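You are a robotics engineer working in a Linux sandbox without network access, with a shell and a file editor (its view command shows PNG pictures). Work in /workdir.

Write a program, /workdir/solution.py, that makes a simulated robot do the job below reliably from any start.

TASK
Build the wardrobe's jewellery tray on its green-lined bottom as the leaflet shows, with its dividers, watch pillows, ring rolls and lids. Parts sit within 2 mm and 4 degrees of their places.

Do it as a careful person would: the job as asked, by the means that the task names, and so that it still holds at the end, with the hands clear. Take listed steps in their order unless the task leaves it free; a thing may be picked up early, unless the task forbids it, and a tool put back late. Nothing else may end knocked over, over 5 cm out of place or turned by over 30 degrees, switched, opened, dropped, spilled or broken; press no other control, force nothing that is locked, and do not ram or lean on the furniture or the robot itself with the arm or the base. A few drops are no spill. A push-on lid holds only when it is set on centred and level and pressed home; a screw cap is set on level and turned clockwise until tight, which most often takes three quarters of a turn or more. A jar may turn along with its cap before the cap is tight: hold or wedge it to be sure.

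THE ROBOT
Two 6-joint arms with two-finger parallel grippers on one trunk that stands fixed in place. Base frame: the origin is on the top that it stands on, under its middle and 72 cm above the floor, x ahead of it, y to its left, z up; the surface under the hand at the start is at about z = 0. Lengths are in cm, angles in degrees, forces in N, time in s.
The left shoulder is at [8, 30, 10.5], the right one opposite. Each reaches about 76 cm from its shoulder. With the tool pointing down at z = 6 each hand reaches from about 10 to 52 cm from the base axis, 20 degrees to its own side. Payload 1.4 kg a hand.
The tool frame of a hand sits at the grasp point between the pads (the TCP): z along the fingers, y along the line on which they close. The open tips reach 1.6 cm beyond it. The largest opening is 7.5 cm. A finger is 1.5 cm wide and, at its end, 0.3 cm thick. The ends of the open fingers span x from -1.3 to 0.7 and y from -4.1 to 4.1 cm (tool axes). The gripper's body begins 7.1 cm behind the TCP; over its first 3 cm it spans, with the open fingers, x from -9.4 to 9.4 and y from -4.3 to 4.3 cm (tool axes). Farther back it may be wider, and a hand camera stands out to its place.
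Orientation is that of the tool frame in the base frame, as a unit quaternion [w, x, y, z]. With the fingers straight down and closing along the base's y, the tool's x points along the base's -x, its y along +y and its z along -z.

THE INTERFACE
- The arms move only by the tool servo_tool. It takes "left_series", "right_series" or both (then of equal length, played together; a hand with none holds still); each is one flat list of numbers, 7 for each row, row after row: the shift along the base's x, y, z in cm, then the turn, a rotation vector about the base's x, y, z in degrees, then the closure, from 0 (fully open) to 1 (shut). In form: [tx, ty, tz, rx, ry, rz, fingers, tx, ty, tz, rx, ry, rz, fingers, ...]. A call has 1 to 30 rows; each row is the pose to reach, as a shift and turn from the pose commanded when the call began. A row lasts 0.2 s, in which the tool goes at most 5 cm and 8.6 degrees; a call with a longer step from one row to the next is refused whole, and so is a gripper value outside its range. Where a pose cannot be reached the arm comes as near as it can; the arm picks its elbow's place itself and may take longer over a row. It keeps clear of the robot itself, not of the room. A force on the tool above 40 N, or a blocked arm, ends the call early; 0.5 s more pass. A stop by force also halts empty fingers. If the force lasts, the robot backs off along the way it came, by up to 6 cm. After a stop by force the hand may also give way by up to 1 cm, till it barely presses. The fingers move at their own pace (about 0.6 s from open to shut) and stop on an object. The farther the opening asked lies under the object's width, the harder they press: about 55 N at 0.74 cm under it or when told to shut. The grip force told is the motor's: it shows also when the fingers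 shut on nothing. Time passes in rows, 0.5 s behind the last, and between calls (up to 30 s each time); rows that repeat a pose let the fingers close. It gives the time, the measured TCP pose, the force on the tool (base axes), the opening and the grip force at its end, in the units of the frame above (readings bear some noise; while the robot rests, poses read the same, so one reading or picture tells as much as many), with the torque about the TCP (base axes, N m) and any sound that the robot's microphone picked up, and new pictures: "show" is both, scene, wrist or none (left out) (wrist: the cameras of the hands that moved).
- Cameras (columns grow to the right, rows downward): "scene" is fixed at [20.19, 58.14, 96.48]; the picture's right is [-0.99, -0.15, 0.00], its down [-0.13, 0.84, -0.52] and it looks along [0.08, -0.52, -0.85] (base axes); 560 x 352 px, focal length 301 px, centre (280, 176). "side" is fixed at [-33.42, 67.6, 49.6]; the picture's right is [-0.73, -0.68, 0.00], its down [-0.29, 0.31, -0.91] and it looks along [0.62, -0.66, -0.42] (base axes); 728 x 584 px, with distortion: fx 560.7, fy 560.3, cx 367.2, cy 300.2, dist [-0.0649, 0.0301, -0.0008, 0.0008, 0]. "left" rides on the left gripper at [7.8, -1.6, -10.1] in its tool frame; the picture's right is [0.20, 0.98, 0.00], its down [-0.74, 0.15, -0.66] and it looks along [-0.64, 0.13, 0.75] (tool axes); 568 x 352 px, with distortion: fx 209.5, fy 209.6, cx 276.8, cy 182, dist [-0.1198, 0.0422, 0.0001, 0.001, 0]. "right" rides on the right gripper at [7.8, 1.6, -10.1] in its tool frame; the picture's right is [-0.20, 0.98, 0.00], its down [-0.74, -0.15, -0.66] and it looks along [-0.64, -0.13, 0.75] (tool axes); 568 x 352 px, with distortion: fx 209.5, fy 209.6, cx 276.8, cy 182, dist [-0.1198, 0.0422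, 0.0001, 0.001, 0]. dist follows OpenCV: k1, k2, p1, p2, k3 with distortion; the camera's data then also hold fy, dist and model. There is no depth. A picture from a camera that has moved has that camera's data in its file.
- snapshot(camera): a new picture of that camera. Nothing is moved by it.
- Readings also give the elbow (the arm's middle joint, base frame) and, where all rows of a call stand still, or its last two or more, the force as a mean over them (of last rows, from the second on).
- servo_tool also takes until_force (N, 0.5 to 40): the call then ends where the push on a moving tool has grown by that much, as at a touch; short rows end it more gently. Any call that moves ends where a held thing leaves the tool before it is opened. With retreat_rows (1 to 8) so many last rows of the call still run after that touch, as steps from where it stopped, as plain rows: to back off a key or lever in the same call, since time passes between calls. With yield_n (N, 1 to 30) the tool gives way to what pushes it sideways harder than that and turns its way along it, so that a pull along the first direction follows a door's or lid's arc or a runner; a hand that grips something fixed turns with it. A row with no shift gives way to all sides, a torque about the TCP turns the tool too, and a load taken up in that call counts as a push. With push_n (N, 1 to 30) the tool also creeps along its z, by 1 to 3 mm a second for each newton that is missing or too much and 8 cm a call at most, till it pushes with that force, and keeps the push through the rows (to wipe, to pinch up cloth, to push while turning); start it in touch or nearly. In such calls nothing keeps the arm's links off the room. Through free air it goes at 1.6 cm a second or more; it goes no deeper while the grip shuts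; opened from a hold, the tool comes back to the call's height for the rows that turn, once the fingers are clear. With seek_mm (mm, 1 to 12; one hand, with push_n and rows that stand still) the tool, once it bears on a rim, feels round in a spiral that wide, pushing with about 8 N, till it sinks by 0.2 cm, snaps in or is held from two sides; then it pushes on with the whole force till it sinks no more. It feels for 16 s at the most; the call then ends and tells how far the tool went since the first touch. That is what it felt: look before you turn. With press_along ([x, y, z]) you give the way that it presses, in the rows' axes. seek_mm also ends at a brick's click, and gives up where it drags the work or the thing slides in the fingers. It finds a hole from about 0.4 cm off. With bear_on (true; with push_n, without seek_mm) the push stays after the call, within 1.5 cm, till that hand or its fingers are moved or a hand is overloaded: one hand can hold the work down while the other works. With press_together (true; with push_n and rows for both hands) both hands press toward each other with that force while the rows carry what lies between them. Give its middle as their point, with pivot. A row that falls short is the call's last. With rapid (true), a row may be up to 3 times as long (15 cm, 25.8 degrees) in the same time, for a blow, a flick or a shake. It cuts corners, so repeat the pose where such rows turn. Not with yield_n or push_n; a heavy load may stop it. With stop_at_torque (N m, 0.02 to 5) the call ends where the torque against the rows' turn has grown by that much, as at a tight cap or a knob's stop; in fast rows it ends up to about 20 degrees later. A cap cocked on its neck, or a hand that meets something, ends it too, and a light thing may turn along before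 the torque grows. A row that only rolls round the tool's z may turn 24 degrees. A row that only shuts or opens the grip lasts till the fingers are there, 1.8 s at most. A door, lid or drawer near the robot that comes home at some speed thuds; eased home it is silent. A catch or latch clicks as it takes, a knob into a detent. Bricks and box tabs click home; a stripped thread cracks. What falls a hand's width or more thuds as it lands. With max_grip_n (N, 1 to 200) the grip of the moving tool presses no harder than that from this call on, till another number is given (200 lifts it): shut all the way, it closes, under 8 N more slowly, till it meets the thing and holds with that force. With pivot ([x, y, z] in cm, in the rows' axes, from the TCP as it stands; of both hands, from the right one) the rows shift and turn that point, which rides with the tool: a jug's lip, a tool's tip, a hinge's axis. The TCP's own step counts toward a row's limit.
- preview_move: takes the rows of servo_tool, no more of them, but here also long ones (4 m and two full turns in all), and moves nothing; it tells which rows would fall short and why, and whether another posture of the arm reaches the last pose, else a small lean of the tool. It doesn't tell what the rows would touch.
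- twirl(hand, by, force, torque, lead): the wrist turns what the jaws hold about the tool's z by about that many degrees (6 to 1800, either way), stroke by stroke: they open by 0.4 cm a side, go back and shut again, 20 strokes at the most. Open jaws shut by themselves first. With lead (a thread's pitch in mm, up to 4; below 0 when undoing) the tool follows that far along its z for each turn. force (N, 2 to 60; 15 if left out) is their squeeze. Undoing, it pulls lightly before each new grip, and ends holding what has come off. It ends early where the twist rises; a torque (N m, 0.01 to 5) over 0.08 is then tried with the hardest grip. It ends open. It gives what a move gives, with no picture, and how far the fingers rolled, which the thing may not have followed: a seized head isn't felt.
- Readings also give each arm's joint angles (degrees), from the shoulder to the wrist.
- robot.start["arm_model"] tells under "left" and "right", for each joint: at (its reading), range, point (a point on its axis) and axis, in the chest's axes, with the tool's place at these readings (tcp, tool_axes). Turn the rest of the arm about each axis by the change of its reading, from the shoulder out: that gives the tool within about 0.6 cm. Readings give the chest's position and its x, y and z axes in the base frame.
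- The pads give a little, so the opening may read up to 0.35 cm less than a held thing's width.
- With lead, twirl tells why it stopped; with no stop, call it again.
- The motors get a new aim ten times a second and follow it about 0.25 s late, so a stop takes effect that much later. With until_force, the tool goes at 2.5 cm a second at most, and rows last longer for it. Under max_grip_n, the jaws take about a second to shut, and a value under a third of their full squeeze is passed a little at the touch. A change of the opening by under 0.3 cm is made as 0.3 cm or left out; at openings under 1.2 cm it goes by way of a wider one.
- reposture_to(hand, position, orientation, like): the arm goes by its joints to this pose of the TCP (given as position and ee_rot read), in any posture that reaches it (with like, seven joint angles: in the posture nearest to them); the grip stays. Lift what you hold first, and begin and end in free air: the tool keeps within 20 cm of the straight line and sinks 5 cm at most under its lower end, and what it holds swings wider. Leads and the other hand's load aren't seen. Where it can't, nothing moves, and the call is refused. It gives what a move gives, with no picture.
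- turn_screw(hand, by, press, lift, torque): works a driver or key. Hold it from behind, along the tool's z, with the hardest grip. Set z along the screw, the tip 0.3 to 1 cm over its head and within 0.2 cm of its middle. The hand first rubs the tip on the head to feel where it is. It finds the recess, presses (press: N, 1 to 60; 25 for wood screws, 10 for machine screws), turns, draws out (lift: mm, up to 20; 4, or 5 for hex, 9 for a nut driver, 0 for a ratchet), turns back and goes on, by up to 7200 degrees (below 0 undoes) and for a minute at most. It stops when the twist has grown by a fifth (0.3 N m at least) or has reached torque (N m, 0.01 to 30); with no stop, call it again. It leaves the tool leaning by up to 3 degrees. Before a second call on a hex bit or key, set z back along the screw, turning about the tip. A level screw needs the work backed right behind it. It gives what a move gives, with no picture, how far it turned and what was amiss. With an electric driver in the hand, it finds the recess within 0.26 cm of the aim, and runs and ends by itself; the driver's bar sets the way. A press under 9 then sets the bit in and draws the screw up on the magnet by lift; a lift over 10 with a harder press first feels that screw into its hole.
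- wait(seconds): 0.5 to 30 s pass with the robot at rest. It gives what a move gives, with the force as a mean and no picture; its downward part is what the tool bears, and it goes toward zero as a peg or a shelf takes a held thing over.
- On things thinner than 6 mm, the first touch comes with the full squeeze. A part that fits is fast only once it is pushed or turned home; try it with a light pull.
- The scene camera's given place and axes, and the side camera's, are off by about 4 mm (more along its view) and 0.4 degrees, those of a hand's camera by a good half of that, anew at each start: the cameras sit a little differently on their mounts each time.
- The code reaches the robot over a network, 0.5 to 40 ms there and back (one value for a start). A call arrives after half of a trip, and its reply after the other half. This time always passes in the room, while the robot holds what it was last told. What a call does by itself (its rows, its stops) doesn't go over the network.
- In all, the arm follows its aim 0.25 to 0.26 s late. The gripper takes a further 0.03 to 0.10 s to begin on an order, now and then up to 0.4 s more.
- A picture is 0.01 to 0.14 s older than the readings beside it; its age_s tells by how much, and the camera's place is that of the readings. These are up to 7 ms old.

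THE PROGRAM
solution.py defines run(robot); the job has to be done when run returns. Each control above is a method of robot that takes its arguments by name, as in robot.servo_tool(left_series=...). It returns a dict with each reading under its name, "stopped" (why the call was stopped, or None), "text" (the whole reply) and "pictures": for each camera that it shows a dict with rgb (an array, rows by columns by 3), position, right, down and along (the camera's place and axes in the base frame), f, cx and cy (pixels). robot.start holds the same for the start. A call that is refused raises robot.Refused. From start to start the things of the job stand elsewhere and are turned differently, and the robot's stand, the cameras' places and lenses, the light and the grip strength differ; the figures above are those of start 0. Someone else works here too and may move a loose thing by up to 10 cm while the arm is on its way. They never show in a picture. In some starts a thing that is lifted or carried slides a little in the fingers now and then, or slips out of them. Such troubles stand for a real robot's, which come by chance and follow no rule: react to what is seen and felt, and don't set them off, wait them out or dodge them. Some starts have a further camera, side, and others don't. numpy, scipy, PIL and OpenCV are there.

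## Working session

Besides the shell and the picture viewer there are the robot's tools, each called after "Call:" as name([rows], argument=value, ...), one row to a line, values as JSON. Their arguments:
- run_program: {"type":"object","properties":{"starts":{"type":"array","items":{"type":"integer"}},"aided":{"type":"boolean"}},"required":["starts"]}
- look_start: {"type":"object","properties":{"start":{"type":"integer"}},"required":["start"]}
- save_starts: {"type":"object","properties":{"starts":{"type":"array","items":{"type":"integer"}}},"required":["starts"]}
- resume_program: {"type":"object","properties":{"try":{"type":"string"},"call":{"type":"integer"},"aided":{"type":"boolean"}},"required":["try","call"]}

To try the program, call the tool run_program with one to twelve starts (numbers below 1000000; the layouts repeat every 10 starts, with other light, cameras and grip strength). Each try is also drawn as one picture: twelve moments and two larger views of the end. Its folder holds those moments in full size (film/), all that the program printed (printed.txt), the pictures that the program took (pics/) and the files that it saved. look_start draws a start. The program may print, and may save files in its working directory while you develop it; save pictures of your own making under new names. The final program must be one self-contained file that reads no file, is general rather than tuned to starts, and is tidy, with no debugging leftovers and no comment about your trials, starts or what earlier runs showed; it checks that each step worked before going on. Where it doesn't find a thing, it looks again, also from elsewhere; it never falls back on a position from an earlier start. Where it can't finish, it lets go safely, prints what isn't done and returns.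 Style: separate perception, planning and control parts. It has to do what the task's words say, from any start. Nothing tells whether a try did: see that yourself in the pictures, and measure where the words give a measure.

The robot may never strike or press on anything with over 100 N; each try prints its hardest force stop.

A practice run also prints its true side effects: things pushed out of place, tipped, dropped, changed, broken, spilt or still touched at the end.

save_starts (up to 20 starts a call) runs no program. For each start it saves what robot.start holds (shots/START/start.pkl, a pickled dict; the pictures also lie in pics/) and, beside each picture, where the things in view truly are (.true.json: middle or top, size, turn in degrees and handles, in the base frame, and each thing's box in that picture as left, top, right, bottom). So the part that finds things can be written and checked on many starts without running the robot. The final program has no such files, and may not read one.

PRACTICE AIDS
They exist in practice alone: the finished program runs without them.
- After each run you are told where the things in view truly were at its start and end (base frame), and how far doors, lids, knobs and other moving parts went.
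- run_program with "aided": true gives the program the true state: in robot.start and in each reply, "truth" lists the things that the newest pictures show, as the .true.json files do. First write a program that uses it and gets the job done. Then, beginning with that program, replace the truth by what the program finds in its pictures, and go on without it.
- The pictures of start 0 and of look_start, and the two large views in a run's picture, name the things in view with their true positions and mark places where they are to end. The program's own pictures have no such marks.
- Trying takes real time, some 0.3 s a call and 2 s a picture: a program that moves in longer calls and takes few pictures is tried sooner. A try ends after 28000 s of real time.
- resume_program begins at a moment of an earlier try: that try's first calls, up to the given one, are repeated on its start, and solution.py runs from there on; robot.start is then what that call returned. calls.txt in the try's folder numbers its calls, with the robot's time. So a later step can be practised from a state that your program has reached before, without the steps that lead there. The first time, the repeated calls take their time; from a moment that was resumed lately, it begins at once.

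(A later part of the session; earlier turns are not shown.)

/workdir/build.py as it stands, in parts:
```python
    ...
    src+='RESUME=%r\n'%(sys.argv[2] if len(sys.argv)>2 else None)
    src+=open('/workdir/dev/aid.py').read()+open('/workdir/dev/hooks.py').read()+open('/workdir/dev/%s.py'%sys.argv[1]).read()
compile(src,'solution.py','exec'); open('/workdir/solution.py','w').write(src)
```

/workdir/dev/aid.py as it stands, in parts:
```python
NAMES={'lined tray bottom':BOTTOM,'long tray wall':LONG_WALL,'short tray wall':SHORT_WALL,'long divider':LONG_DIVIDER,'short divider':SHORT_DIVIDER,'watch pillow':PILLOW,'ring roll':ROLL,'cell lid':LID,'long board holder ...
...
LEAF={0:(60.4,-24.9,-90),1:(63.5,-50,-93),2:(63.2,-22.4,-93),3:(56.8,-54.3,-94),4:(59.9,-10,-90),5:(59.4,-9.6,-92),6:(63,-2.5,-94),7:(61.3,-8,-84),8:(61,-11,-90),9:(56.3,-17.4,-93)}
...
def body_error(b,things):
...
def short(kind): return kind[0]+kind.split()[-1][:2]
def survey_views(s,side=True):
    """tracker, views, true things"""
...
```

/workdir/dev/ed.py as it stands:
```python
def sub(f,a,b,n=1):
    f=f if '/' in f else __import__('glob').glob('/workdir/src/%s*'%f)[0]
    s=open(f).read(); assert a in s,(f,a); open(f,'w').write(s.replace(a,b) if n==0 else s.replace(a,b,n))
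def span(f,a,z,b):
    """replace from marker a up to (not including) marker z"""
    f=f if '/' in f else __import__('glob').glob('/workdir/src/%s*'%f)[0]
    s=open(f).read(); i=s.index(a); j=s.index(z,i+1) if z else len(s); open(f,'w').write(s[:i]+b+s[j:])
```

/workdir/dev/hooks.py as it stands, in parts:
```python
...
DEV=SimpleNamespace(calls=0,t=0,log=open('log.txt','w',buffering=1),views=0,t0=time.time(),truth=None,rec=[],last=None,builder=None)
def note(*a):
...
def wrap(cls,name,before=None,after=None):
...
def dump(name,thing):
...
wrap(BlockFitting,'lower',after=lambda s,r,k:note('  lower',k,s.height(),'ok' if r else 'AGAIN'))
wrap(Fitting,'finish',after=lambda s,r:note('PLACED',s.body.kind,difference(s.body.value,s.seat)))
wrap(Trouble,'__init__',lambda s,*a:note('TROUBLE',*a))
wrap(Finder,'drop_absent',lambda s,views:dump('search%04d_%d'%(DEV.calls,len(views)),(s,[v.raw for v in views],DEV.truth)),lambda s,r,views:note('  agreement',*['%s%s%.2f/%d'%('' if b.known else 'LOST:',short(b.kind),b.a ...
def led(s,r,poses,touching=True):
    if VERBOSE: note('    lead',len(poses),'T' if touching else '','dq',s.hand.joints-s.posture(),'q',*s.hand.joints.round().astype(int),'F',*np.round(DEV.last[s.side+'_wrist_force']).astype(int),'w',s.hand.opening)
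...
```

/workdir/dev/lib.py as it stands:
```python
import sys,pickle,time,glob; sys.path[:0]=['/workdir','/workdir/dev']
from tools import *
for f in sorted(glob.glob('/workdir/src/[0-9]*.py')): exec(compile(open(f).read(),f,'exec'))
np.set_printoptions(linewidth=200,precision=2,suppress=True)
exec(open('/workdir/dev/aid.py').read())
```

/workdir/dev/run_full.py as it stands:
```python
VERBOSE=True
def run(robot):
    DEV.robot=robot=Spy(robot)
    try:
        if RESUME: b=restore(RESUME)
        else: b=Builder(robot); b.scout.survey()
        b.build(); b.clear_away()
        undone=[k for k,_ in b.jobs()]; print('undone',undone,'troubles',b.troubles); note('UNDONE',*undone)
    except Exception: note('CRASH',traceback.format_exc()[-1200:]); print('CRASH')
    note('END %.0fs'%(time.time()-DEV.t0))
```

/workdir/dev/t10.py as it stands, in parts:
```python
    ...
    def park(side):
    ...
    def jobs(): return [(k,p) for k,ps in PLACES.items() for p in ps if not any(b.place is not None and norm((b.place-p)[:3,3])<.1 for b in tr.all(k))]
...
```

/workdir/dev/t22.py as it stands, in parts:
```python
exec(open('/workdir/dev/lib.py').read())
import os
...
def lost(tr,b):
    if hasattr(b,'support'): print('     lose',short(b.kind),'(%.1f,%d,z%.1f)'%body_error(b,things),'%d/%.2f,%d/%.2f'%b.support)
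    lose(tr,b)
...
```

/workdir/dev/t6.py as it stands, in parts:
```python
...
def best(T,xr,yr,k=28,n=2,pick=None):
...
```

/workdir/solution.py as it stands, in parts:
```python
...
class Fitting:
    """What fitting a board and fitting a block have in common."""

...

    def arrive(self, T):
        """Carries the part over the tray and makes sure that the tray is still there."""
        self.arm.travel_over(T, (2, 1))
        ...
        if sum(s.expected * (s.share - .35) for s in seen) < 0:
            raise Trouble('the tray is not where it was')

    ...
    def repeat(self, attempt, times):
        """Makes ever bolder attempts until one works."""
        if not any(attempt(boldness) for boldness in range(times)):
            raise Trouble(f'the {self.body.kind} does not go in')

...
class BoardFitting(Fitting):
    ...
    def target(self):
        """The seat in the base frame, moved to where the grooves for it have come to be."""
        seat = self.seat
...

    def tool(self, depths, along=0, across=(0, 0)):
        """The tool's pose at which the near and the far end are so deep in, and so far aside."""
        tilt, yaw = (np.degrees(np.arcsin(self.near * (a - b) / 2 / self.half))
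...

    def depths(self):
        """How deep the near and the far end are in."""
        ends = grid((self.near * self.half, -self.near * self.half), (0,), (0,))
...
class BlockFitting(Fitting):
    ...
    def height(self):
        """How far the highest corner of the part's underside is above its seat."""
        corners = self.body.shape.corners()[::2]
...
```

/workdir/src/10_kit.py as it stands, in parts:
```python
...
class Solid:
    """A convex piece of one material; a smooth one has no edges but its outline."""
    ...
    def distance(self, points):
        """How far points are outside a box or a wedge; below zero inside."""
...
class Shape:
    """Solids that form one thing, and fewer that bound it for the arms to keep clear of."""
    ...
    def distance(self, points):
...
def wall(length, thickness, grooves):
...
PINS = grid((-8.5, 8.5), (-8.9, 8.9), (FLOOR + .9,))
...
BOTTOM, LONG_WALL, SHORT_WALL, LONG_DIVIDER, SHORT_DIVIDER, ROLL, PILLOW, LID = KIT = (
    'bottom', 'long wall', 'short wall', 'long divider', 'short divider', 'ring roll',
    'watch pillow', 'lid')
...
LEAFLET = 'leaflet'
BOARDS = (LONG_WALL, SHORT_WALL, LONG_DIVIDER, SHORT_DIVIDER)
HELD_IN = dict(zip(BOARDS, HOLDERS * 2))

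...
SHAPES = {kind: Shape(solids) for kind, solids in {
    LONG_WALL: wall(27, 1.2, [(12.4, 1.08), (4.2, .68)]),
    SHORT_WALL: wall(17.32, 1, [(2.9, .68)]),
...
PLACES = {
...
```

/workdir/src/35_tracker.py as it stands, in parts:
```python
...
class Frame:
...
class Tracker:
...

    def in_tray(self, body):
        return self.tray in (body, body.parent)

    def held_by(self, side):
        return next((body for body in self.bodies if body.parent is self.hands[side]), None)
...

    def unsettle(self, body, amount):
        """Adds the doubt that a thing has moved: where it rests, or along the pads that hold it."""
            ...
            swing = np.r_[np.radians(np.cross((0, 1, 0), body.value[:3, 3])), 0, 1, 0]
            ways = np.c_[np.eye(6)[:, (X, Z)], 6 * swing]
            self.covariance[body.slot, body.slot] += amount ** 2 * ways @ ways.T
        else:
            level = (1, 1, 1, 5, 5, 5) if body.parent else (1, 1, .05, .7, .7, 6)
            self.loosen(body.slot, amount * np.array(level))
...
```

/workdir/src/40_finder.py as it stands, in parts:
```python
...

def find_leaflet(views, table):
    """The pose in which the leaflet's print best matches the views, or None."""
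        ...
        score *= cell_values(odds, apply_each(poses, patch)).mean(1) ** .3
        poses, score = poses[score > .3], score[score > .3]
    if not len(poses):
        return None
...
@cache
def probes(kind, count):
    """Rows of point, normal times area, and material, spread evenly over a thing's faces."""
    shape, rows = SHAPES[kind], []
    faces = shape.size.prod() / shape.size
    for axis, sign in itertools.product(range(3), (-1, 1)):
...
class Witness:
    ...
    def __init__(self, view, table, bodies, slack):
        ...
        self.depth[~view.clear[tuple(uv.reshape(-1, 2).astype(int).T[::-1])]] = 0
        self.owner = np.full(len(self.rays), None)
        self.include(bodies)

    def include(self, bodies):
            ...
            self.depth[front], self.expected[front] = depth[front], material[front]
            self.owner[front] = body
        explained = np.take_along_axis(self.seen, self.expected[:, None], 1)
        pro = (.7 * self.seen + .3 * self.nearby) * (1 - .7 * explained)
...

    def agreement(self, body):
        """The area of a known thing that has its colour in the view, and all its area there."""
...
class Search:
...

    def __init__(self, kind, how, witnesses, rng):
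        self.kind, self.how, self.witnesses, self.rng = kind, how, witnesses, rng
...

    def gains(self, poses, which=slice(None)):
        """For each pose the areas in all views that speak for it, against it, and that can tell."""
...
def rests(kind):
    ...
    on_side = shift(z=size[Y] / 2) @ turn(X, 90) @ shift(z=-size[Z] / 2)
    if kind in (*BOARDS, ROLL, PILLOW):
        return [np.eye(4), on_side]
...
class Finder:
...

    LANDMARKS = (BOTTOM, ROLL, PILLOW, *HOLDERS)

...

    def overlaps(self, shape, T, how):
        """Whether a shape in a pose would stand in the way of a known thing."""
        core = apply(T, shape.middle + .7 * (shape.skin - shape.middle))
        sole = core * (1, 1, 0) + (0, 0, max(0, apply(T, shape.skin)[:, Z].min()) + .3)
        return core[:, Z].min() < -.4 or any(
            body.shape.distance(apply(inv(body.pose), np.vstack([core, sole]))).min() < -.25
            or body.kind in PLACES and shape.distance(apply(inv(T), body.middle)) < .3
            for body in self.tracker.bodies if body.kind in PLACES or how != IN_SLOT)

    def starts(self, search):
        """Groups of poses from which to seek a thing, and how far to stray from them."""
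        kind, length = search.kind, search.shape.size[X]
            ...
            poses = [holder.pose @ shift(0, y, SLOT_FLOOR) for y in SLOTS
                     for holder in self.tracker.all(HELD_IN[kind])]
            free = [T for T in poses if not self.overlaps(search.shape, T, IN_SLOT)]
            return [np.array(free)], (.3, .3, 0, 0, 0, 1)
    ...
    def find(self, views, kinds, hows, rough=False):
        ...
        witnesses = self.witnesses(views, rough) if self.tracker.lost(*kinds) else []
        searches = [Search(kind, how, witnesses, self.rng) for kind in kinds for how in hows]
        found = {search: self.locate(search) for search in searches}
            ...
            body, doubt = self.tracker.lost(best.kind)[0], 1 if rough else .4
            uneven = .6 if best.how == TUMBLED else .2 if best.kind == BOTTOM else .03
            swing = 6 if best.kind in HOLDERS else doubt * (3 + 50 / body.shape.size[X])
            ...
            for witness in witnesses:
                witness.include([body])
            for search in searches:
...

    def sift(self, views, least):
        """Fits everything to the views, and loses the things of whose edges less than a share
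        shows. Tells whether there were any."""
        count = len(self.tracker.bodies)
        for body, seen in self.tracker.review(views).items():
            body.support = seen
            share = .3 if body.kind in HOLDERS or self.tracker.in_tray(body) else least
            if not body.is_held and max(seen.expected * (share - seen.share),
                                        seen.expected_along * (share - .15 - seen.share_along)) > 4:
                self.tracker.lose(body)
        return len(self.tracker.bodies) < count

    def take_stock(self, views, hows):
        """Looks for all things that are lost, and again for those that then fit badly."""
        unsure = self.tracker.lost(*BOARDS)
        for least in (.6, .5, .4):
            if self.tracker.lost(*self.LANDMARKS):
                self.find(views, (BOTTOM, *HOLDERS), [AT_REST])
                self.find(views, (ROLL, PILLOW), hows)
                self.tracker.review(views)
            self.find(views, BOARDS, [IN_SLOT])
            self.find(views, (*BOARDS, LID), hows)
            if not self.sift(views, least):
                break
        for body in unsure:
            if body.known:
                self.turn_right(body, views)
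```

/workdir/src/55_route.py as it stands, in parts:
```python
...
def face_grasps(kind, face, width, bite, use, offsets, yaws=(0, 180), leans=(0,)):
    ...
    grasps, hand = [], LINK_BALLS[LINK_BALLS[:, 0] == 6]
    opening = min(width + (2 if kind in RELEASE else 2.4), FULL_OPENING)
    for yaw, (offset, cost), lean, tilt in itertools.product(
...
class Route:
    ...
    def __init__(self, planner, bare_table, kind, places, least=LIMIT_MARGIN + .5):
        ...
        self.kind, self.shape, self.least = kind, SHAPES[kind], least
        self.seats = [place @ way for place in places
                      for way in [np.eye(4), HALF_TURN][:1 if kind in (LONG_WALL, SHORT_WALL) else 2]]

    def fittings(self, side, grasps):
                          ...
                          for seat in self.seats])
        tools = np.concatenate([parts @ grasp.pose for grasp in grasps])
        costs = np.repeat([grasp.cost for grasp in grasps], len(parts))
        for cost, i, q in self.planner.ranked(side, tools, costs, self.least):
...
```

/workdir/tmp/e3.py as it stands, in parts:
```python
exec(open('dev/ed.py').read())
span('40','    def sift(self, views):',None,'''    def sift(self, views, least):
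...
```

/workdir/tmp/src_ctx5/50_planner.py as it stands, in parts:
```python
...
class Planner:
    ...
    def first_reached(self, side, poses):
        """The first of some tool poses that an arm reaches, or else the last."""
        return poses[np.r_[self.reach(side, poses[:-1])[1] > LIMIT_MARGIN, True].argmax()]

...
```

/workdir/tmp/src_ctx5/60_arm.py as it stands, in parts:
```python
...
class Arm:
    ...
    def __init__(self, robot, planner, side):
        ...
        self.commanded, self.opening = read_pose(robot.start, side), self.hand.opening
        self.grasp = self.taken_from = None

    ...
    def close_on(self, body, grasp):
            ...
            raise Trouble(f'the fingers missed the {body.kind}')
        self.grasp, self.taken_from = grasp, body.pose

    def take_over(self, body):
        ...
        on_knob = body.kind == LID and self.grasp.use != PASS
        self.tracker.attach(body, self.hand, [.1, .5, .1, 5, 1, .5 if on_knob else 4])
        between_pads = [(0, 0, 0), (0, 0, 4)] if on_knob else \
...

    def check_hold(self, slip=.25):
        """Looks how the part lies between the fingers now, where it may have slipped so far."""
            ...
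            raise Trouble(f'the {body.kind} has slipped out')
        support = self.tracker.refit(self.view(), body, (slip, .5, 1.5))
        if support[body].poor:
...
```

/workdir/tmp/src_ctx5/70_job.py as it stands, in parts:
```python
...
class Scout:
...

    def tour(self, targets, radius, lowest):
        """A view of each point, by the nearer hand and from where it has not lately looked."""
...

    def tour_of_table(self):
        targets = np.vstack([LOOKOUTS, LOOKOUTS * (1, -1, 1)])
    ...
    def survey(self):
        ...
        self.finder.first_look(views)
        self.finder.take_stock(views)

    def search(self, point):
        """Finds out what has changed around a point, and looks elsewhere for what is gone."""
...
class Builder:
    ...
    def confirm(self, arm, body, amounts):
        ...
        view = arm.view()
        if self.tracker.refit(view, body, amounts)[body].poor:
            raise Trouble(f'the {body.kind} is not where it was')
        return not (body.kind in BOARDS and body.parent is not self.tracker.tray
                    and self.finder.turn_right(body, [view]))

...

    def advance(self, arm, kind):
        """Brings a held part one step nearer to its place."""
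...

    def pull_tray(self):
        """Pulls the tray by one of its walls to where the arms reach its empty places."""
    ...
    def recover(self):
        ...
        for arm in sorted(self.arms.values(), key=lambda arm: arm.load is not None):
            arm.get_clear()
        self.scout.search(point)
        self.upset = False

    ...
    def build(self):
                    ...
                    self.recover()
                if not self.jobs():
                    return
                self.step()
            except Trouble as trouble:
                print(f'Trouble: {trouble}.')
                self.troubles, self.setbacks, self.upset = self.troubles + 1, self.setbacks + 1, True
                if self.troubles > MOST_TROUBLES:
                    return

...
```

```bash
cd /workdir; cat tmp/o1 tmp/o2; cat > tmp/e4.py <<'E'
exec(open('dev/ed.py').read())
# ---- kit: seats
s=open('src/10_kit.py').read().rstrip('\n')+'''


def seats(kind, places):
    """The poses that a part may have in some places; a wall has its grooves inward."""
    ways = [np.eye(4)] if kind in (LONG_WALL, SHORT_WALL) else [np.eye(4), HALF_TURN]
    return [place @ way for place in places for way in ways]


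def seat_of(kind, T):
    """The seat in which a part lies, going by its pose in the tray's frame, or None."""
    corners, slack = SHAPES[kind].corners(), .7 if kind in CUSHIONS else .35
    return next((seat for seat in seats(kind, PLACES[kind])
                 if norm(apply(T, corners) - apply(seat, corners), axis=1).max() < slack), None)
'''
open('src/10_kit.py','w').write(s)
sub('10',"HELD_IN = dict","CUSHIONS = (ROLL, PILLOW)\nHELD_IN = dict")
sub('40',"(*BOARDS, ROLL, PILLOW)","BOARDS + CUSHIONS",0)
sub('40',"(BOTTOM, ROLL, PILLOW, *HOLDERS)","(BOTTOM, *CUSHIONS, *HOLDERS)")
# ---- tracker
sub('35','''            ways = np.c_[np.eye(6)[:, (X, Z)], 6 * swing]''','''            ways = np.c_[np.eye(6)[:, (X, Z)] * (2, 1), 6 * swing]''')
sub('35','''    def unsettle(self, body, amount):''','''    def note_places(self):
        """Takes the parts that lie in a seat as belonging to the tray, and no others."""
        for body in self.resting if self.tray.known else ():
            if body.kind in PLACES:
                body.place = seat_of(body.kind, inv(self.tray.pose) @ body.pose)
                self.attach(body, None if body.place is None else self.tray, np.zeros(6))

    def unsettle(self, body, amount):''')
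sub('35','''            level = (1, 1, 1, 5, 5, 5) if body.parent else (1, 1, .05, .7, .7, 6)''','''            level = (1, 1, 1, 5, 5, 5) if body.parent else (1, 1, .05, .7, .7, 6)''')
sub('35','''    def held_by(self, side):''','''    def whole(self, kind):
        """The shape of a kind of thing; the tray's with the parts that are in it."""
        parts = [body for body in self.stock if body.parent is self.tray and kind == BOTTOM]
        more = [Solid(apply(part.value, solid.cloud), solid.material)
                for part in parts for solid in part.shape.solids]
        return Shape(SHAPES[kind].solids + more) if more else SHAPES[kind]

    def held_by(self, side):''')
# ---- finder
sub('40','''def probes(kind, count):''','''def probes(shape, count):''')
sub('40','''    shape, rows = SHAPES[kind], []
    faces = shape.size.prod() / shape.size''','''    faces, rows = shape.size.prod() / shape.size, []''')
span('40','''    def __init__(self, kind, how, witnesses, rng):''','''    def gains(self, poses''','''    def __init__(self, kind, shape, how, witnesses, rng):
        self.kind, self.shape, self.how, self.witnesses, self.rng = kind, shape, how, witnesses, rng
        self.probes = probes(shape, 600 if how == SEATED else 200).astype(np.float32)
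        if how == SEATED:       # in a holder or the tray, parts hide all but each other's tops
            self.probes = self.probes[(self.probes[:, Z] > shape.high[Z] - 1) | (self.probes[:, 5] > 0)]

''')
sub('40','IN_SLOT','SEATED',0)
span('40','''    def overlaps(self, shape, T, how):''','''    def starts(self''','''    def overlaps(self, shape, T, how):
        """Whether a shape in a pose would stand in the way of a known thing."""
        core = apply(T, shape.middle + .7 * (shape.skin - shape.middle))
        sole = core * (1, 1, 0) + (0, 0, max(0, apply(T, shape.skin)[:, Z].min()) + .3)
        points = np.vstack([core, sole]) if how == AT_REST else core
        return core[:, Z].min() < -.4 or any(
            how != SEATED and body.shape.distance(apply(inv(body.pose), points)).min() < -.25
            or body.kind in PLACES and shape.distance(apply(inv(T), body.middle)) < .3
            for body in self.tracker.bodies)

''')
sub('40','''                     for holder in self.tracker.all(HELD_IN[kind])]
''','''                     for holder in self.tracker.all(HELD_IN.get(kind))]
            poses += [tray.pose @ place for tray in self.tracker.all(BOTTOM) for place in PLACES[kind]]
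''')
sub('40','''        searches = [Search(kind, how, witnesses, self.rng) for kind in kinds for how in hows]''','''        searches = [Search(kind, self.tracker.whole(kind), how, witnesses, self.rng)
                    for kind in kinds for how in hows]''')
sub('40','''                witness.include([body])''','''                witness.include([b for b in self.tracker.resting if body in (b, b.parent)])''')
sub('40','''                if search.kind == best.kind or search.how == SEATED or any(
''','''                if search.kind == best.kind or search.how == SEATED and best.kind in BOARDS or any(
''')
span('40','''    def agreement(self, body):''','''SEATED, AT_REST''','''
''')
sub('40','''        self.owner = np.full(len(self.rays), None)
''','')
sub('40','''            self.owner[front] = body
''','')
span('40','    def sift(self, views, least):',None,'''    def sift(self, views, least):
        """Fits everything to the views, and loses the things of whose edges less than a share
        shows. Tells whether there were any."""
        tracker, support = self.tracker, self.tracker.review(views)
        for body in tracker.resting:
            seen = pooled([support[b] for b in support if body in (b, b.parent)])
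            body.support = seen
            share = .3 if body.kind in HOLDERS or body.parent else least
            if max(seen.expected * (share - seen.share),
                   seen.expected_along * (share - .15 - seen.share_along)) > 4:
                tracker.lose(body)
        return len(tracker.bodies) < len(support)

    def take_stock(self, views, hows):
        """Looks for all things that are lost, and again for those that then fit badly."""
        unsure = self.tracker.lost(*BOARDS)
        for least in (.6, .5, .4):
            if self.tracker.lost(*self.LANDMARKS):
                self.find(views, (BOTTOM, *HOLDERS), [AT_REST])
                self.find(views, CUSHIONS, [SEATED, *hows])
                self.tracker.review(views)
            self.find(views, BOARDS, [SEATED])
            self.find(views, (*BOARDS, LID), [SEATED, *hows])
            if not self.sift(views, least):
                break
        for body in unsure:
            if body.known:
                self.turn_right(body, views)
''')
# ---- planner
sub('50','''        return poses[np.r_[self.reach(side, poses[:-1])[1] > LIMIT_MARGIN, True].argmax()]''','''        return poses[np.r_[self.reach(side, poses)[1][:-1] > LIMIT_MARGIN, True].argmax()]''')
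sub('55','''        self.seats = [place @ way for place in places
                      for way in [np.eye(4), HALF_TURN][:1 if kind in (LONG_WALL, SHORT_WALL) else 2]]
''','''        self.seats = seats(kind, places)
''')
sub('55','''        tools = np.concatenate([parts @ grasp.pose for grasp in grasps])
''','''        dips = turn(Y, (0, -5 * (self.kind in BOARDS)))
        tools = np.concatenate([parts @ grasp.pose @ dips for grasp in grasps])
''')
sub('55','kind in RELEASE','kind in CUSHIONS',0)
# ---- arm
sub('60','self.grasp = self.taken_from = None','self.grasp, self.taken_from, self.setbacks = None, None, 0')
sub('60','self.grasp, self.taken_from = grasp, body.pose','self.grasp, self.taken_from, self.setbacks = grasp, body.pose, 0')
sub('60','[.1, .5, .1, 5, 1, .5 if on_knob else 4]','[.1, .5, .05, 5, .5, .5 if on_knob else 4]')
sub('60','def check_hold(self, slip=.25):','def check_hold(self, slip=.07):')
sub('60','(slip, .5, 1.5))','(slip, .3, 1))')
E
python tmp/e4.py; cat > src/65_fitting.py <<'E'


# ======================================================================================
# Control: leading a held part into its seat
# ======================================================================================

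# The boards whose grooves take the ends of a board.
MATES = {SHORT_WALL: LONG_WALL, LONG_DIVIDER: SHORT_WALL, SHORT_DIVIDER: LONG_WALL}


def sway(count, radius):
    """Circles, as complex numbers, of ten rows each; they swell at first and die away at last."""
    rows = np.arange(count)
    return radius * np.interp(rows, (0, 5, count - 8, count - 1), (0, 1, 1, 0)) \
        * np.exp(.2j * np.pi * rows)


class Fitting:
    """What fitting a board and fitting a block have in common."""

    def __init__(self, arm, seat):
        self.arm, self.seat, self.tracker = arm, seat, arm.tracker
        self.body, self.entry = arm.load, ENTRY[arm.load.kind]

    def arrive(self, T):
        """Carries the part over the tray and makes sure that the tray is still there."""
        tray = self.tracker.tray
        self.arm.travel_over(T, (2, 1))
        self.tracker.unsettle(tray, .1)
        support = self.arm.check_hold()
        if pooled([support[body] for body in support if tray in (body, body.parent)]).share < .45:
            self.tracker.unsettle(tray, 1)
            raise Trouble('the tray is not where it was')

    def hover(self, tool, times):
        for _ in range(times):
            self.arm.settle_at(tool())
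            self.arm.check_hold(.01)

    def push(self, poses):
        self.arm.lead(poses)
        self.tracker.unsettle(self.tracker.tray, .04)
        self.arm.check_hold(.03)

    def repeat(self, attempt, times):
        """Makes ever bolder attempts until one works."""
        if not any(attempt(boldness) for boldness in range(times)):
            raise Trouble(f'the {self.body.kind} does not go in')

    def finish(self):
        """Lets the part go; it is expected to lie in its seat then."""
        arm, tray = self.arm, self.tracker.tray
        arm.ease_to(arm.hand.pose, rows_to_settle=3, touching=True)
        arm.let_go(tray, 1)
        spread = [.06, .06, .04] + [6 / self.body.shape.size[X]] * 3
        self.tracker.put(self.body, self.seat, np.multiply(spread, 1 + (self.body.kind in CUSHIONS)), tray)
        arm.withdraw(4)


class BoardFitting(Fitting):
    """Starts the end of a board that the camera sees, then the other, and pushes it home. An
    end that meets the rim of its groove or the top of its pin is swayed until it sinks."""

    def __init__(self, arm, seat):
        super().__init__(arm, seat)
        self.on_pins = self.body.kind == LONG_WALL
        self.near = np.sign(self.body.value[X, X])
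        self.half = PINS[-1, X] if self.on_pins else self.body.shape.size[X] / 2
        self.slope, self.short = (.8, 0) if self.on_pins else (1.4, -.15)

    def target(self):
        """The seat in the base frame, moved to where the grooves for it have come to be."""
        seat = self.seat
        mates = [b for b in self.tracker.all(MATES.get(self.body.kind)) if b.place is not None]
        if mates:
            ends = apply(seat, grid((-self.half, self.half), (0,), (self.entry,)))
            mates = [min(mates, key=lambda b: norm(b.place[:3, 3] - end)) for end in ends]
            a, b = (apply(mate.value @ inv(mate.place), end) for mate, end in zip(mates, ends))
            seat = flat(*(a + b)[:2] / 2, seat[Z, 3], np.degrees(np.arctan2(*(b - a)[1::-1])))
        return self.tracker.tray.pose @ seat

    def tool(self, depths, along=0, across=(0, 0)):
        """The tool's pose at which the near and the far end are so deep in, and so far aside."""
        tilt, yaw = (np.degrees(np.arcsin(self.near * (a - b) / 2 / self.half))
                     for a, b in (depths, across))
        part = shift(self.near * (self.half + along), across[0], self.entry - depths[0]) \
            @ turn(Z, yaw) @ turn(Y, tilt) @ shift(-self.near * self.half)
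        return self.target() @ part @ inv(self.body.value)

    def dipped(self, depth, aside=0j):
        """The tool's pose with the near end at a depth, and the far end held higher."""
        return self.tool((depth, depth - self.slope), self.short + self.on_pins * aside.real,
                         (aside.imag, aside.imag))

    def depths(self):
        """How deep the near and the far end are in."""
        ends = grid((self.near * self.half, -self.near * self.half), (0,), (0,))
        return self.entry - apply(inv(self.target()) @ self.body.pose, ends)[:, Z]

    def near_end_is_in(self):
        return self.depths()[0] > (.35 if self.on_pins else .65)

    def start_near_end(self, boldness):
        self.hover(lambda: self.dipped(-.7), 2)
        count = 29 if boldness == 0 else 56
        depths = np.interp(np.linspace(0, 1, count), (0, .1, .8, 1),
                           (-.7, -.2, .7, 1 if self.on_pins else 1.4))
        self.push([self.dipped(*row) for row in zip(depths, sway(count, .1 + .16 * boldness))])
        return self.near_end_is_in()

    def start_far_end(self, boldness):
        """In grooves the near end is kept against the back of its own, so that the far end clears."""
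        if not self.near_end_is_in():
            self.repeat(self.start_near_end, 5)
        depths = np.interp(np.linspace(0, 1, 56), (0, .1, .7, 1),
                           (-.6, -.3, .8, 1.3 if self.on_pins else 1.9))
        aside = sway(56, .22 + .2 * boldness)
        along = np.interp(depths, (-.6, -.3, .6, 1), (self.short, *[.3 + .1 * boldness] * 2, 0)) \
            + np.interp(depths, (.6, 1), (0, .7)) * aside.real
        self.push([self.tool((max(d, .8 if self.on_pins else 1), d), a * (not self.on_pins), (0, s))
                   for d, a, s in zip(depths, along, aside.imag)])
        return self.depths().min() > (.4 if self.on_pins else 1.2)

    def push_home(self, boldness):
        """The board is home at its full depth, or near that once it goes no deeper."""
        before, beyond = self.depths().min(), self.entry + .8 + .5 * boldness
        depths = np.r_[np.linspace(before - .2, beyond, 12 + int(3 * self.entry)), [beyond] * 4]
        self.push([self.tool((d, d), s.real, (s.imag, s.imag))
                   for d, s in zip(depths, sway(len(depths), .08 + .15 * boldness))])
        after = self.depths().min()
        return after > self.entry - (.45 if boldness and after < before + .08 else .15)

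    def run(self):
        self.arrive(self.dipped(-1.3))
        self.repeat(self.start_far_end, 4)
        self.repeat(self.push_home, 4)
        self.finish()


class BlockFitting(Fitting):
    """Lowers a cushion or a lid into its cell."""

    def tool(self, height, x=0, y=0):
        return self.tracker.tray.pose @ self.seat @ shift(x, y, height) @ inv(self.body.value)

    def height(self):
        """How far the highest corner of the part's underside is above its seat."""
        corners = self.body.shape.corners()[::2]
        return apply(inv(self.tracker.tray.pose @ self.seat) @ self.body.pose, corners)[:, Z].max()

    def lower_cushion(self, boldness):
        """A cushion goes down until the fingers reach the dividers, and slides the rest."""
        release = RELEASE[self.body.kind]
        heights = np.interp(np.arange(29), (0, 25), (self.entry + .5, release - .3 - .3 * boldness))
        self.push([self.tool(h, s.real, s.imag) for h, s in zip(heights, sway(29, .05 + .15 * boldness))])
        return self.height() < release + .75

    def lower_lid(self, boldness):
        """A lid passes the wall's top with room, then goes down along the wall."""
        to_wall = np.sign(self.seat[:2, 3] @ self.seat[:2, Y])
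        heights = np.interp(np.linspace(0, 1, 56), (0, .15, .3, .85, 1), (self.entry + .5, .9, .65, -.3, -.7))
        across = to_wall * np.interp(heights, (.7, .9), (.2 + .1 * boldness, -.25))
        along = sway(56, .15 + .17 * boldness).real
        self.push([self.tool(*row) for row in zip(heights, along, across)])
        return self.height() < .25

    def lower(self, boldness):
        self.hover(lambda: self.tool(self.entry + .5), 2)
        return self.lower_lid(boldness) if self.body.kind == LID else self.lower_cushion(boldness)

    def run(self):
        self.arrive(self.tool(self.entry + 1.3))
        self.repeat(self.lower, 4)
        self.finish()
E
cat > tmp/e5.py <<'E'
exec(open('dev/ed.py').read())
span('70','    def tour(self, targets, radius, lowest):','    def tour_of_table','''    def look(self, side, target, radius, lowest, unlike):
        self.arms[other_side(side)].park()
        self.arms[side].travel(self.planner.viewpoint(side, target, radius, lowest, unlike))
        return self.arms[side].view()

    def tour(self, targets, radius, lowest):
        """A view of each point, by the nearer hand and from where it has not lately looked."""
        views = []
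        for target in targets:
            views.append(self.look(SIDES[int(target[Y] < 0)], target, radius, lowest, self.visited))
            self.visited = self.visited[-11:] + [views[-1].pose[:3, 3]]
        return views

''')
span('70','''        self.finder.take_stock(views)

    def search''','''# =====''','''        self.finder.take_stock(views, [AT_REST])
        self.finder.glance(views)
        if self.tracker.lost(*KIT, *HOLDERS):
            self.finder.take_stock(views[-8:] + self.tour_of_table(), [AT_REST])

    def search(self, point):
        """Finds out what has changed around a point, and looks elsewhere for what is gone."""
        views = []
        for more in (lambda: self.tour([point * (1, 1, 0)] * 3, 11, 14) + self.fixed_views(),
                     self.tour_of_table):
            views += more()
            self.finder.sift(views, .5)
            if self.tracker.lost(*KIT, *HOLDERS):
                self.finder.take_stock(views, [AT_REST, TUMBLED])
            if not self.tracker.lost(*KIT):
                break


''')
sub('70','''        if self.tracker.refit(view, body, amounts)[body].poor:
            raise''','''        if self.tracker.refit(view, body, amounts)[body].poor:
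            if not body.parent:
                self.tracker.lose(body)
            raise''')
span('70','    def advance(self, arm, kind):','    def pull_tray','''    def fit(self, arm, seat):
        """Fits a held part, and then looks from another side whether all sit in their places."""
        body, tracker = arm.load, self.tracker
        (BoardFitting if body.kind in BOARDS else BlockFitting)(arm, seat).run()
        view = self.scout.look(arm.side, (body.middle + tracker.tray.middle) / 2, 7, 12,
                               [tracker.cameras[arm.side].pose[:3, 3]])
        tracker.unsettle(tracker.tray, .05)
        support = tracker.refit(view, body, (0, .3, .8))
        for part, seen in support.items():
            if part.parent is tracker.tray and (seen.expected > 15 and seen.poor
                                                or seat_of(part.kind, part.value) is None):
                tracker.unsettle(part, .3)
                raise Trouble(f'a {part.kind} does not sit in its place')
        self.setbacks = 0

    def advance(self, arm, kind):
        """Brings a held part one step nearer to its place, or sets it down to take it anew."""
        body = arm.load
        self.arms[other_side(arm.side)].park()
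        step = body.kind == kind and arm.setbacks < 2 and self.route(kind).next_step(
            arm.side, body, arm.grasp._replace(pose=inv(body.value)))
        if not step:
            self.setbacks += 1
            self.put_aside(arm)
        elif step.action == STAND:
            self.stand(arm, step.pose)
        elif step.action == PASS:
            self.hand_over(arm, step.pose, step.grasp)
        else:
            self.fit(arm, step.pose)

''')
sub('70','''            arm.get_clear()
        self.scout.search(point)
''','''            arm.setbacks += 1
            arm.get_clear()
        self.scout.search(point)
''')
sub('70','''                if not self.jobs():
                    return
                self.step()
            except Trouble as trouble:''','''                self.tracker.note_places()
                if not self.jobs():
                    return
                self.step()
            except Exception as trouble:''')
sub('70','''                except Trouble as trouble:
                    print(f'Trouble: {trouble}.')


def run''','''                except Exception as trouble:
                    print(f'Trouble: {trouble}.')


def run''')
sub('35','''    def in_tray(self, body):
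        return self.tray in (body, body.parent)

''','')
h='/workdir/dev/hooks.py'
span(h,"wrap(Fitting,'finish'","def led(",'''wrap(Fitting,'finish',lambda s:note('  RELEASE',s.body.kind,difference(inv(s.tracker.tray.pose)@s.body.pose,s.seat)))
def placed(s,r,arm,seat):
    note('PLACED',*['%s %.2f %s;'%(short(b.kind),norm(difference(b.value,b.place if b.place is not None else seat)[:3]),seat_error(b)) for b in s.tracker.bodies if b.parent is s.tracker.tray][-14:])
def seat_error(b):
    """true error of the part nearest to b, in the true tray frame"""
    tr=[t for t in DEV.truth or [] if NAMES.get(t['name'])==BOTTOM]; c=[(norm(np.array(t['centre'])-b.middle),i,t) for i,t in enumerate(DEV.truth or []) if NAMES.get(t['name'])==b.kind]
    if not tr or not c: return '?'
    t=min(c)[2]; T=flat(*tr[0]['centre'][:2],tr[0]['centre'][2]-.9,tr[0]['yaw']); p=apply(inv(T),t['centre'])
    e=min((p-apply(P,b.shape.middle) for P in PLACES[b.kind]),key=norm)
    return 'ok' if norm(e)<.22 and t['tilt']<3 else 'E(%.1f %.1f %.1f tilt %s)'%(*e,t['tilt'])
wrap(Builder,'fit',after=placed)
wrap(Trouble,'__init__',lambda s,*a:note('TROUBLE',*a))
def guarded(cls,name):
    f=getattr(cls,name)
    def g(s,*a):
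        try: return f(s,*a)
        except Trouble: raise
        except Exception: note('CRASH',traceback.format_exc()[-1200:]); raise
    setattr(cls,name,g)
guarded(Builder,'step'); guarded(Builder,'recover')
wrap(Finder,'sift',lambda s,views,least:dump('search%04d_%d'%(DEV.calls,len(views)),(s,[v.raw for v in views],DEV.truth)) if not os.path.exists('cp/search%04d_%d.pkl'%(DEV.calls,len(views))) else 0,lambda s,r,views,least:note('  sift',len(views),*['%s%s%.2f/%d'%('' if b.known else 'LOST:',short(b.kind),b.support.share,b.support.expected) for b in s.tracker.stock if hasattr(b,'support') and (not b.known or b.support.share<.7 and b.support.expected>5)]))
''')
sub('/workdir/dev/run_full.py','VERBOSE=True','VERBOSE=True; MOST_TROUBLES=5; MOST_STEPS=60')
E
python tmp/e5.py && python build.py run_full && python dev/t10.py 4 6 2>&1 | tail -12 | cut -c1-250
```

```text
40 True 64s
41 True 62s lle 0/0.00,0/0.00 (1.5,0,z0.0)
42 True 62s lle 0/0.00,0/0.00 (0.8,4,z0.0)
43 True 58s
44 True 60s
50 True 49s wpi 194/0.92,83/0.91 (1.0,0,z-0.0) lli 178/0.77,80/0.72 (1.0,0,z0.0) lli 139/0.84,63/0.82 (1.0,0,z0.0) lle 0/0.00,0/0.00 (1.2,1,z0.0)
51 True 49s lle 0/0.00,0/0.00 (1.7,2,z0.0)
     lose lwa (1.4,178,z-0.0) 636/0.73,69/0.15
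52 True 56s lwa 615/0.87,66/0.84 (1.3,1,z-0.0) lwa 410/0.96,41/0.89 (1.2,0,z-0.1) ldi 112/0.90,19/0.90 (1.3,1,z0.0) ldi 136/0.88,23/0.89 (1.3,0,z-0.0) rro 138/0.98,40/0.99 (0.9,0,z0.0) wpi 126/0.93,45/0.93 (1.2,0,z-0.0) wpi 92/0.88,36/0.89 (1.4,1,z-0.0) lli 132/0.92,62/0.89 (1.0,0,z0.0) lli 119/0.88,35/0.89 (1.1,0,z0.0) bbo 1703/0.96,843/0.97 (1.0,0,z-0.0) lho 577/0.76,342/0.76 (1.3,1,z-0.0)
53 True 45s
     lose lwa (0.8,179,z-0.0) 252/0.73,50/0.35
     lose wpi (0.3,2,z0.6) 82/0.54,33/0.45
54 True 55s lle 0/0.00,0/0.00 (2.0,4,z0.0)
55 True 43s ldi 190/0.66,32/0.49  ldi 147/0.60,28/0.50  sdi 220/0.72,40/0.74  wpi 74/0.80,26/0.78 (0.6,7,z0.0)
56 True 42s
4 21s OK lwa:L0 lwa:L0 swa:L0 PULLL[-7.  0.] swa:L30 ldi:L0 ldi:L0 sdi:L0 sdi:L10 rro:L30 rro:R0>(4,-9,18) rro:L0 wpi:L0 wpi:R20>(8,14,142) wpi:L10 lli:L0 lli:L30
6 20s OK lwa:L0 lwa:L0>HR0>(8,-16,146) lwa:L0 swa:L0 swa:L0 ldi:L0 ldi:L0 sdi:L0 sdi:L0 rro:L0 rro:R0>(7,8,163) rro:L0 wpi:L10 wpi:L10 lli:L0 lli:L0
```

```bash
cd /workdir; python - <<'E'
exec(open('/workdir/dev/ed.py').read())
sub('40',"uneven = .6 if best.how == TUMBLED else .2 if best.kind == BOTTOM else .03","uneven = .2 if best.kind == BOTTOM else {SEATED: .03, AT_REST: .1, TUMBLED: .6}[best.how]")
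E
python build.py run_full; sleep 420; tail -n +6 tmp/o1 | cut -c1-330; tail -n +11 tmp/o2 | cut -c1-330; pgrep -f t22
```

```text
     lose ldi (0.5,1,z-0.0) 391/0.54,60/0.34
45 True 84s ldi 385/0.51,59/0.36 
46 True 64s ldi 181/0.70,40/0.85  sdi 87/0.65,18/0.25 
47 True 63s
48 True 69s wpi 110/0.79,61/0.81 (0.2,5,z0.0) lle 0/0.00,0/0.00 (1.9,4,z0.0)
49 True 69s
     lose lwa (0.9,179,z-0.0) 660/0.82,73/0.25
51 True 75s lle 0/0.00,0/0.00 (1.4,1,z0.0)
     lose wpi (1.2,12,z0.6) 118/0.49,47/0.57
54 True 70s lle 0/0.00,0/0.00 (2.1,4,z0.0)
57 True 60s
     lose wpi (42.9,19,z-0.0) 145/0.35,61/0.45
     lose wpi (47.4,41,z-0.0) 167/0.21,79/0.25
     lose wpi (42.9,43,z0.0) 164/0.28,73/0.34
58 True 71s LOST:wpi   LOST:lle  
59 True 47s
44 True 54s
     lose ldi (0.2,1,z0.0) 209/0.50,41/0.43
45 True 61s ldi 206/0.63,38/0.63  wpi 78/0.69,29/0.75 (0.6,11,z0.0)
47 True 52s wpi 73/0.79,40/0.78 (0.3,7,z-0.0)
9926
```

```bash
cd /workdir; cat > dev/t25.py <<'E'
exec(open('/workdir/dev/lib.py').read())
import inspect,os
src=open('/workdir/src/40_finder.py').read(); src=src[src.index('def find_leaflet'):src.index('@cache')]
exec(src.replace('score > .3','score > .1').replace("    if not len(poses):","    print(' best %.2f n %d'%(score.max() if len(score) else 0,len(score)),end='')\n    if not len(poses):"))
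for s in map(int,sys.argv[1:]):
  for side in (0,1):
    tr,views,things=survey_views(s,side)
    F=Finder(tr); print(s,side,end=''); t0=time.time(); F.glance(views); b=[b for b in tr.stock if b.kind==LEAFLET][0]; print(' (%.1f,%d,z%.1f)'%body_error(b,things),'%.1fs'%(time.time()-t0),end=' | ')
  print()
E
python dev/t25.py 40 41 42 43 44 45 46 47 48 49 50 51 52 53 54 55 56 57 58 59; tail -1 tmp/o1
```

```text
40 0 best 0.74 n 1576 (0.5,0,z0.0) 2.0s | 40 1 best 0.74 n 1617 (0.4,0,z0.0) 2.2s | 
41 0 best 0.71 n 1204 (1.0,1,z0.0) 1.8s | 41 1 best 0.72 n 2071 (0.9,0,z0.0) 2.1s | 
42 0 best 0.41 n 711 (0.3,5,z0.0) 1.8s | 42 1 best 0.41 n 991 (0.4,4,z0.0) 2.1s | 
43 0 best 0.68 n 1697 (0.6,1,z0.0) 1.7s | 43 1 best 0.72 n 2598 (0.8,0,z0.0) 2.1s | 
44 0 best 0.63 n 2559 (0.7,2,z0.0) 1.8s | 44 1 best 0.64 n 2773 (0.7,1,z0.0) 2.2s | 
45 0 best 0.54 n 1184 (0.5,4,z0.0) 1.8s | 45 1 best 0.56 n 1473 (0.6,3,z0.0) 2.1s | 
46 0 best 0.52 n 1777 (0.8,2,z0.0) 1.7s | 46 1 best 0.54 n 2487 (0.7,1,z0.0) 2.1s | 
47 0 best 0.73 n 2462 (0.4,0,z0.0) 1.7s | 47 1 best 0.61 n 2870 (0.6,0,z0.0) 2.1s | 
48 0 best 0.49 n 2923 (1.9,5,z0.0) 1.8s | 48 1 best 0.49 n 3154 (1.9,5,z0.0) 2.1s | 
49 0 best 0.39 n 1161 (0.6,4,z0.0) 1.8s | 49 1 best 0.45 n 1953 (0.5,2,z0.0) 2.2s | 
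50 0 best 0.68 n 1561 (1.4,2,z0.0) 1.7s | 50 1 best 0.75 n 2253 (1.4,2,z0.0) 2.2s | 
51 0 best 0.40 n 180 (2.6,5,z0.0) 1.8s | 51 1 best 0.51 n 976 (1.3,2,z0.0) 2.1s | 
52 0 best 0.70 n 1174 (0.6,2,z0.0) 1.7s | 52 1 best 0.53 n 1561 (0.6,2,z0.0) 2.2s | 
53 0 best 0.73 n 1981 (0.9,0,z0.0) 1.9s | 53 1 best 0.74 n 2589 (1.0,0,z0.0) 2.2s | 
54 0 best 0.34 n 3579 (29.0,55,z0.0) 1.7s | 54 1 best 0.34 n 4731 (29.0,55,z0.0) 2.0s | 
55 0 best 0.51 n 882 (0.7,3,z0.0) 1.6s | 55 1 best 0.55 n 1069 (0.8,2,z0.0) 2.0s | 
56 0 best 0.53 n 979 (0.5,0,z0.0) 1.6s | 56 1 best 0.53 n 1147 (0.2,0,z0.0) 2.0s | 
57 0 best 0.67 n 2639 (0.3,0,z0.0) 1.6s | 57 1 best 0.67 n 2987 (0.3,0,z0.0) 2.0s | 
58 0 best 0.23 n 1365 (25.5,80,z0.0) 1.7s | 58 1 best 0.23 n 1475 (31.2,69,z0.0) 2.0s | 
59 0 best 0.44 n 1376 (0.1,4,z0.0) 1.6s | 59 1 best 0.47 n 1707 (0.4,3,z0.0) 2.1s | 
55 True 64s ldi 199/0.67,36/0.53  ldi 151/0.64,28/0.54 
```

```bash
cd /workdir; cat > dev/t26.py <<'E'
exec(open('/workdir/dev/lib.py').read())
ims=[]
for s in map(int,sys.argv[1:]):
    tr,views,things=survey_views(s,0)
    x,y,a=LEAF[s%10]; T=flat(x,y,0,a)
    for v in views:
        im=v.rgb.copy(); n=0
        for k,(px,z,w) in enumerate(LEAFLET_PRINT+LEAFLET_BLANK):
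            P=apply(T,grid(px+w*np.linspace(-.45,.45,6),z*.837-11.75+np.arange(-1,2),[z])); uv=v.project(P)[0][v.shows(P)]; n+=len(uv)
            for u in uv.astype(int): im[u[1]:u[1]+2,u[0]:u[0]+2]=(255,0,255) if k<3 else (0,255,255)
        if n>40: ims.append(im[::-1,::-1] if v.camera in SIDES else im)
sheet(ims,3,'/workdir/tmp/a.png',1)
E
python dev/t26.py 58 54
```

```text
(no output)
```

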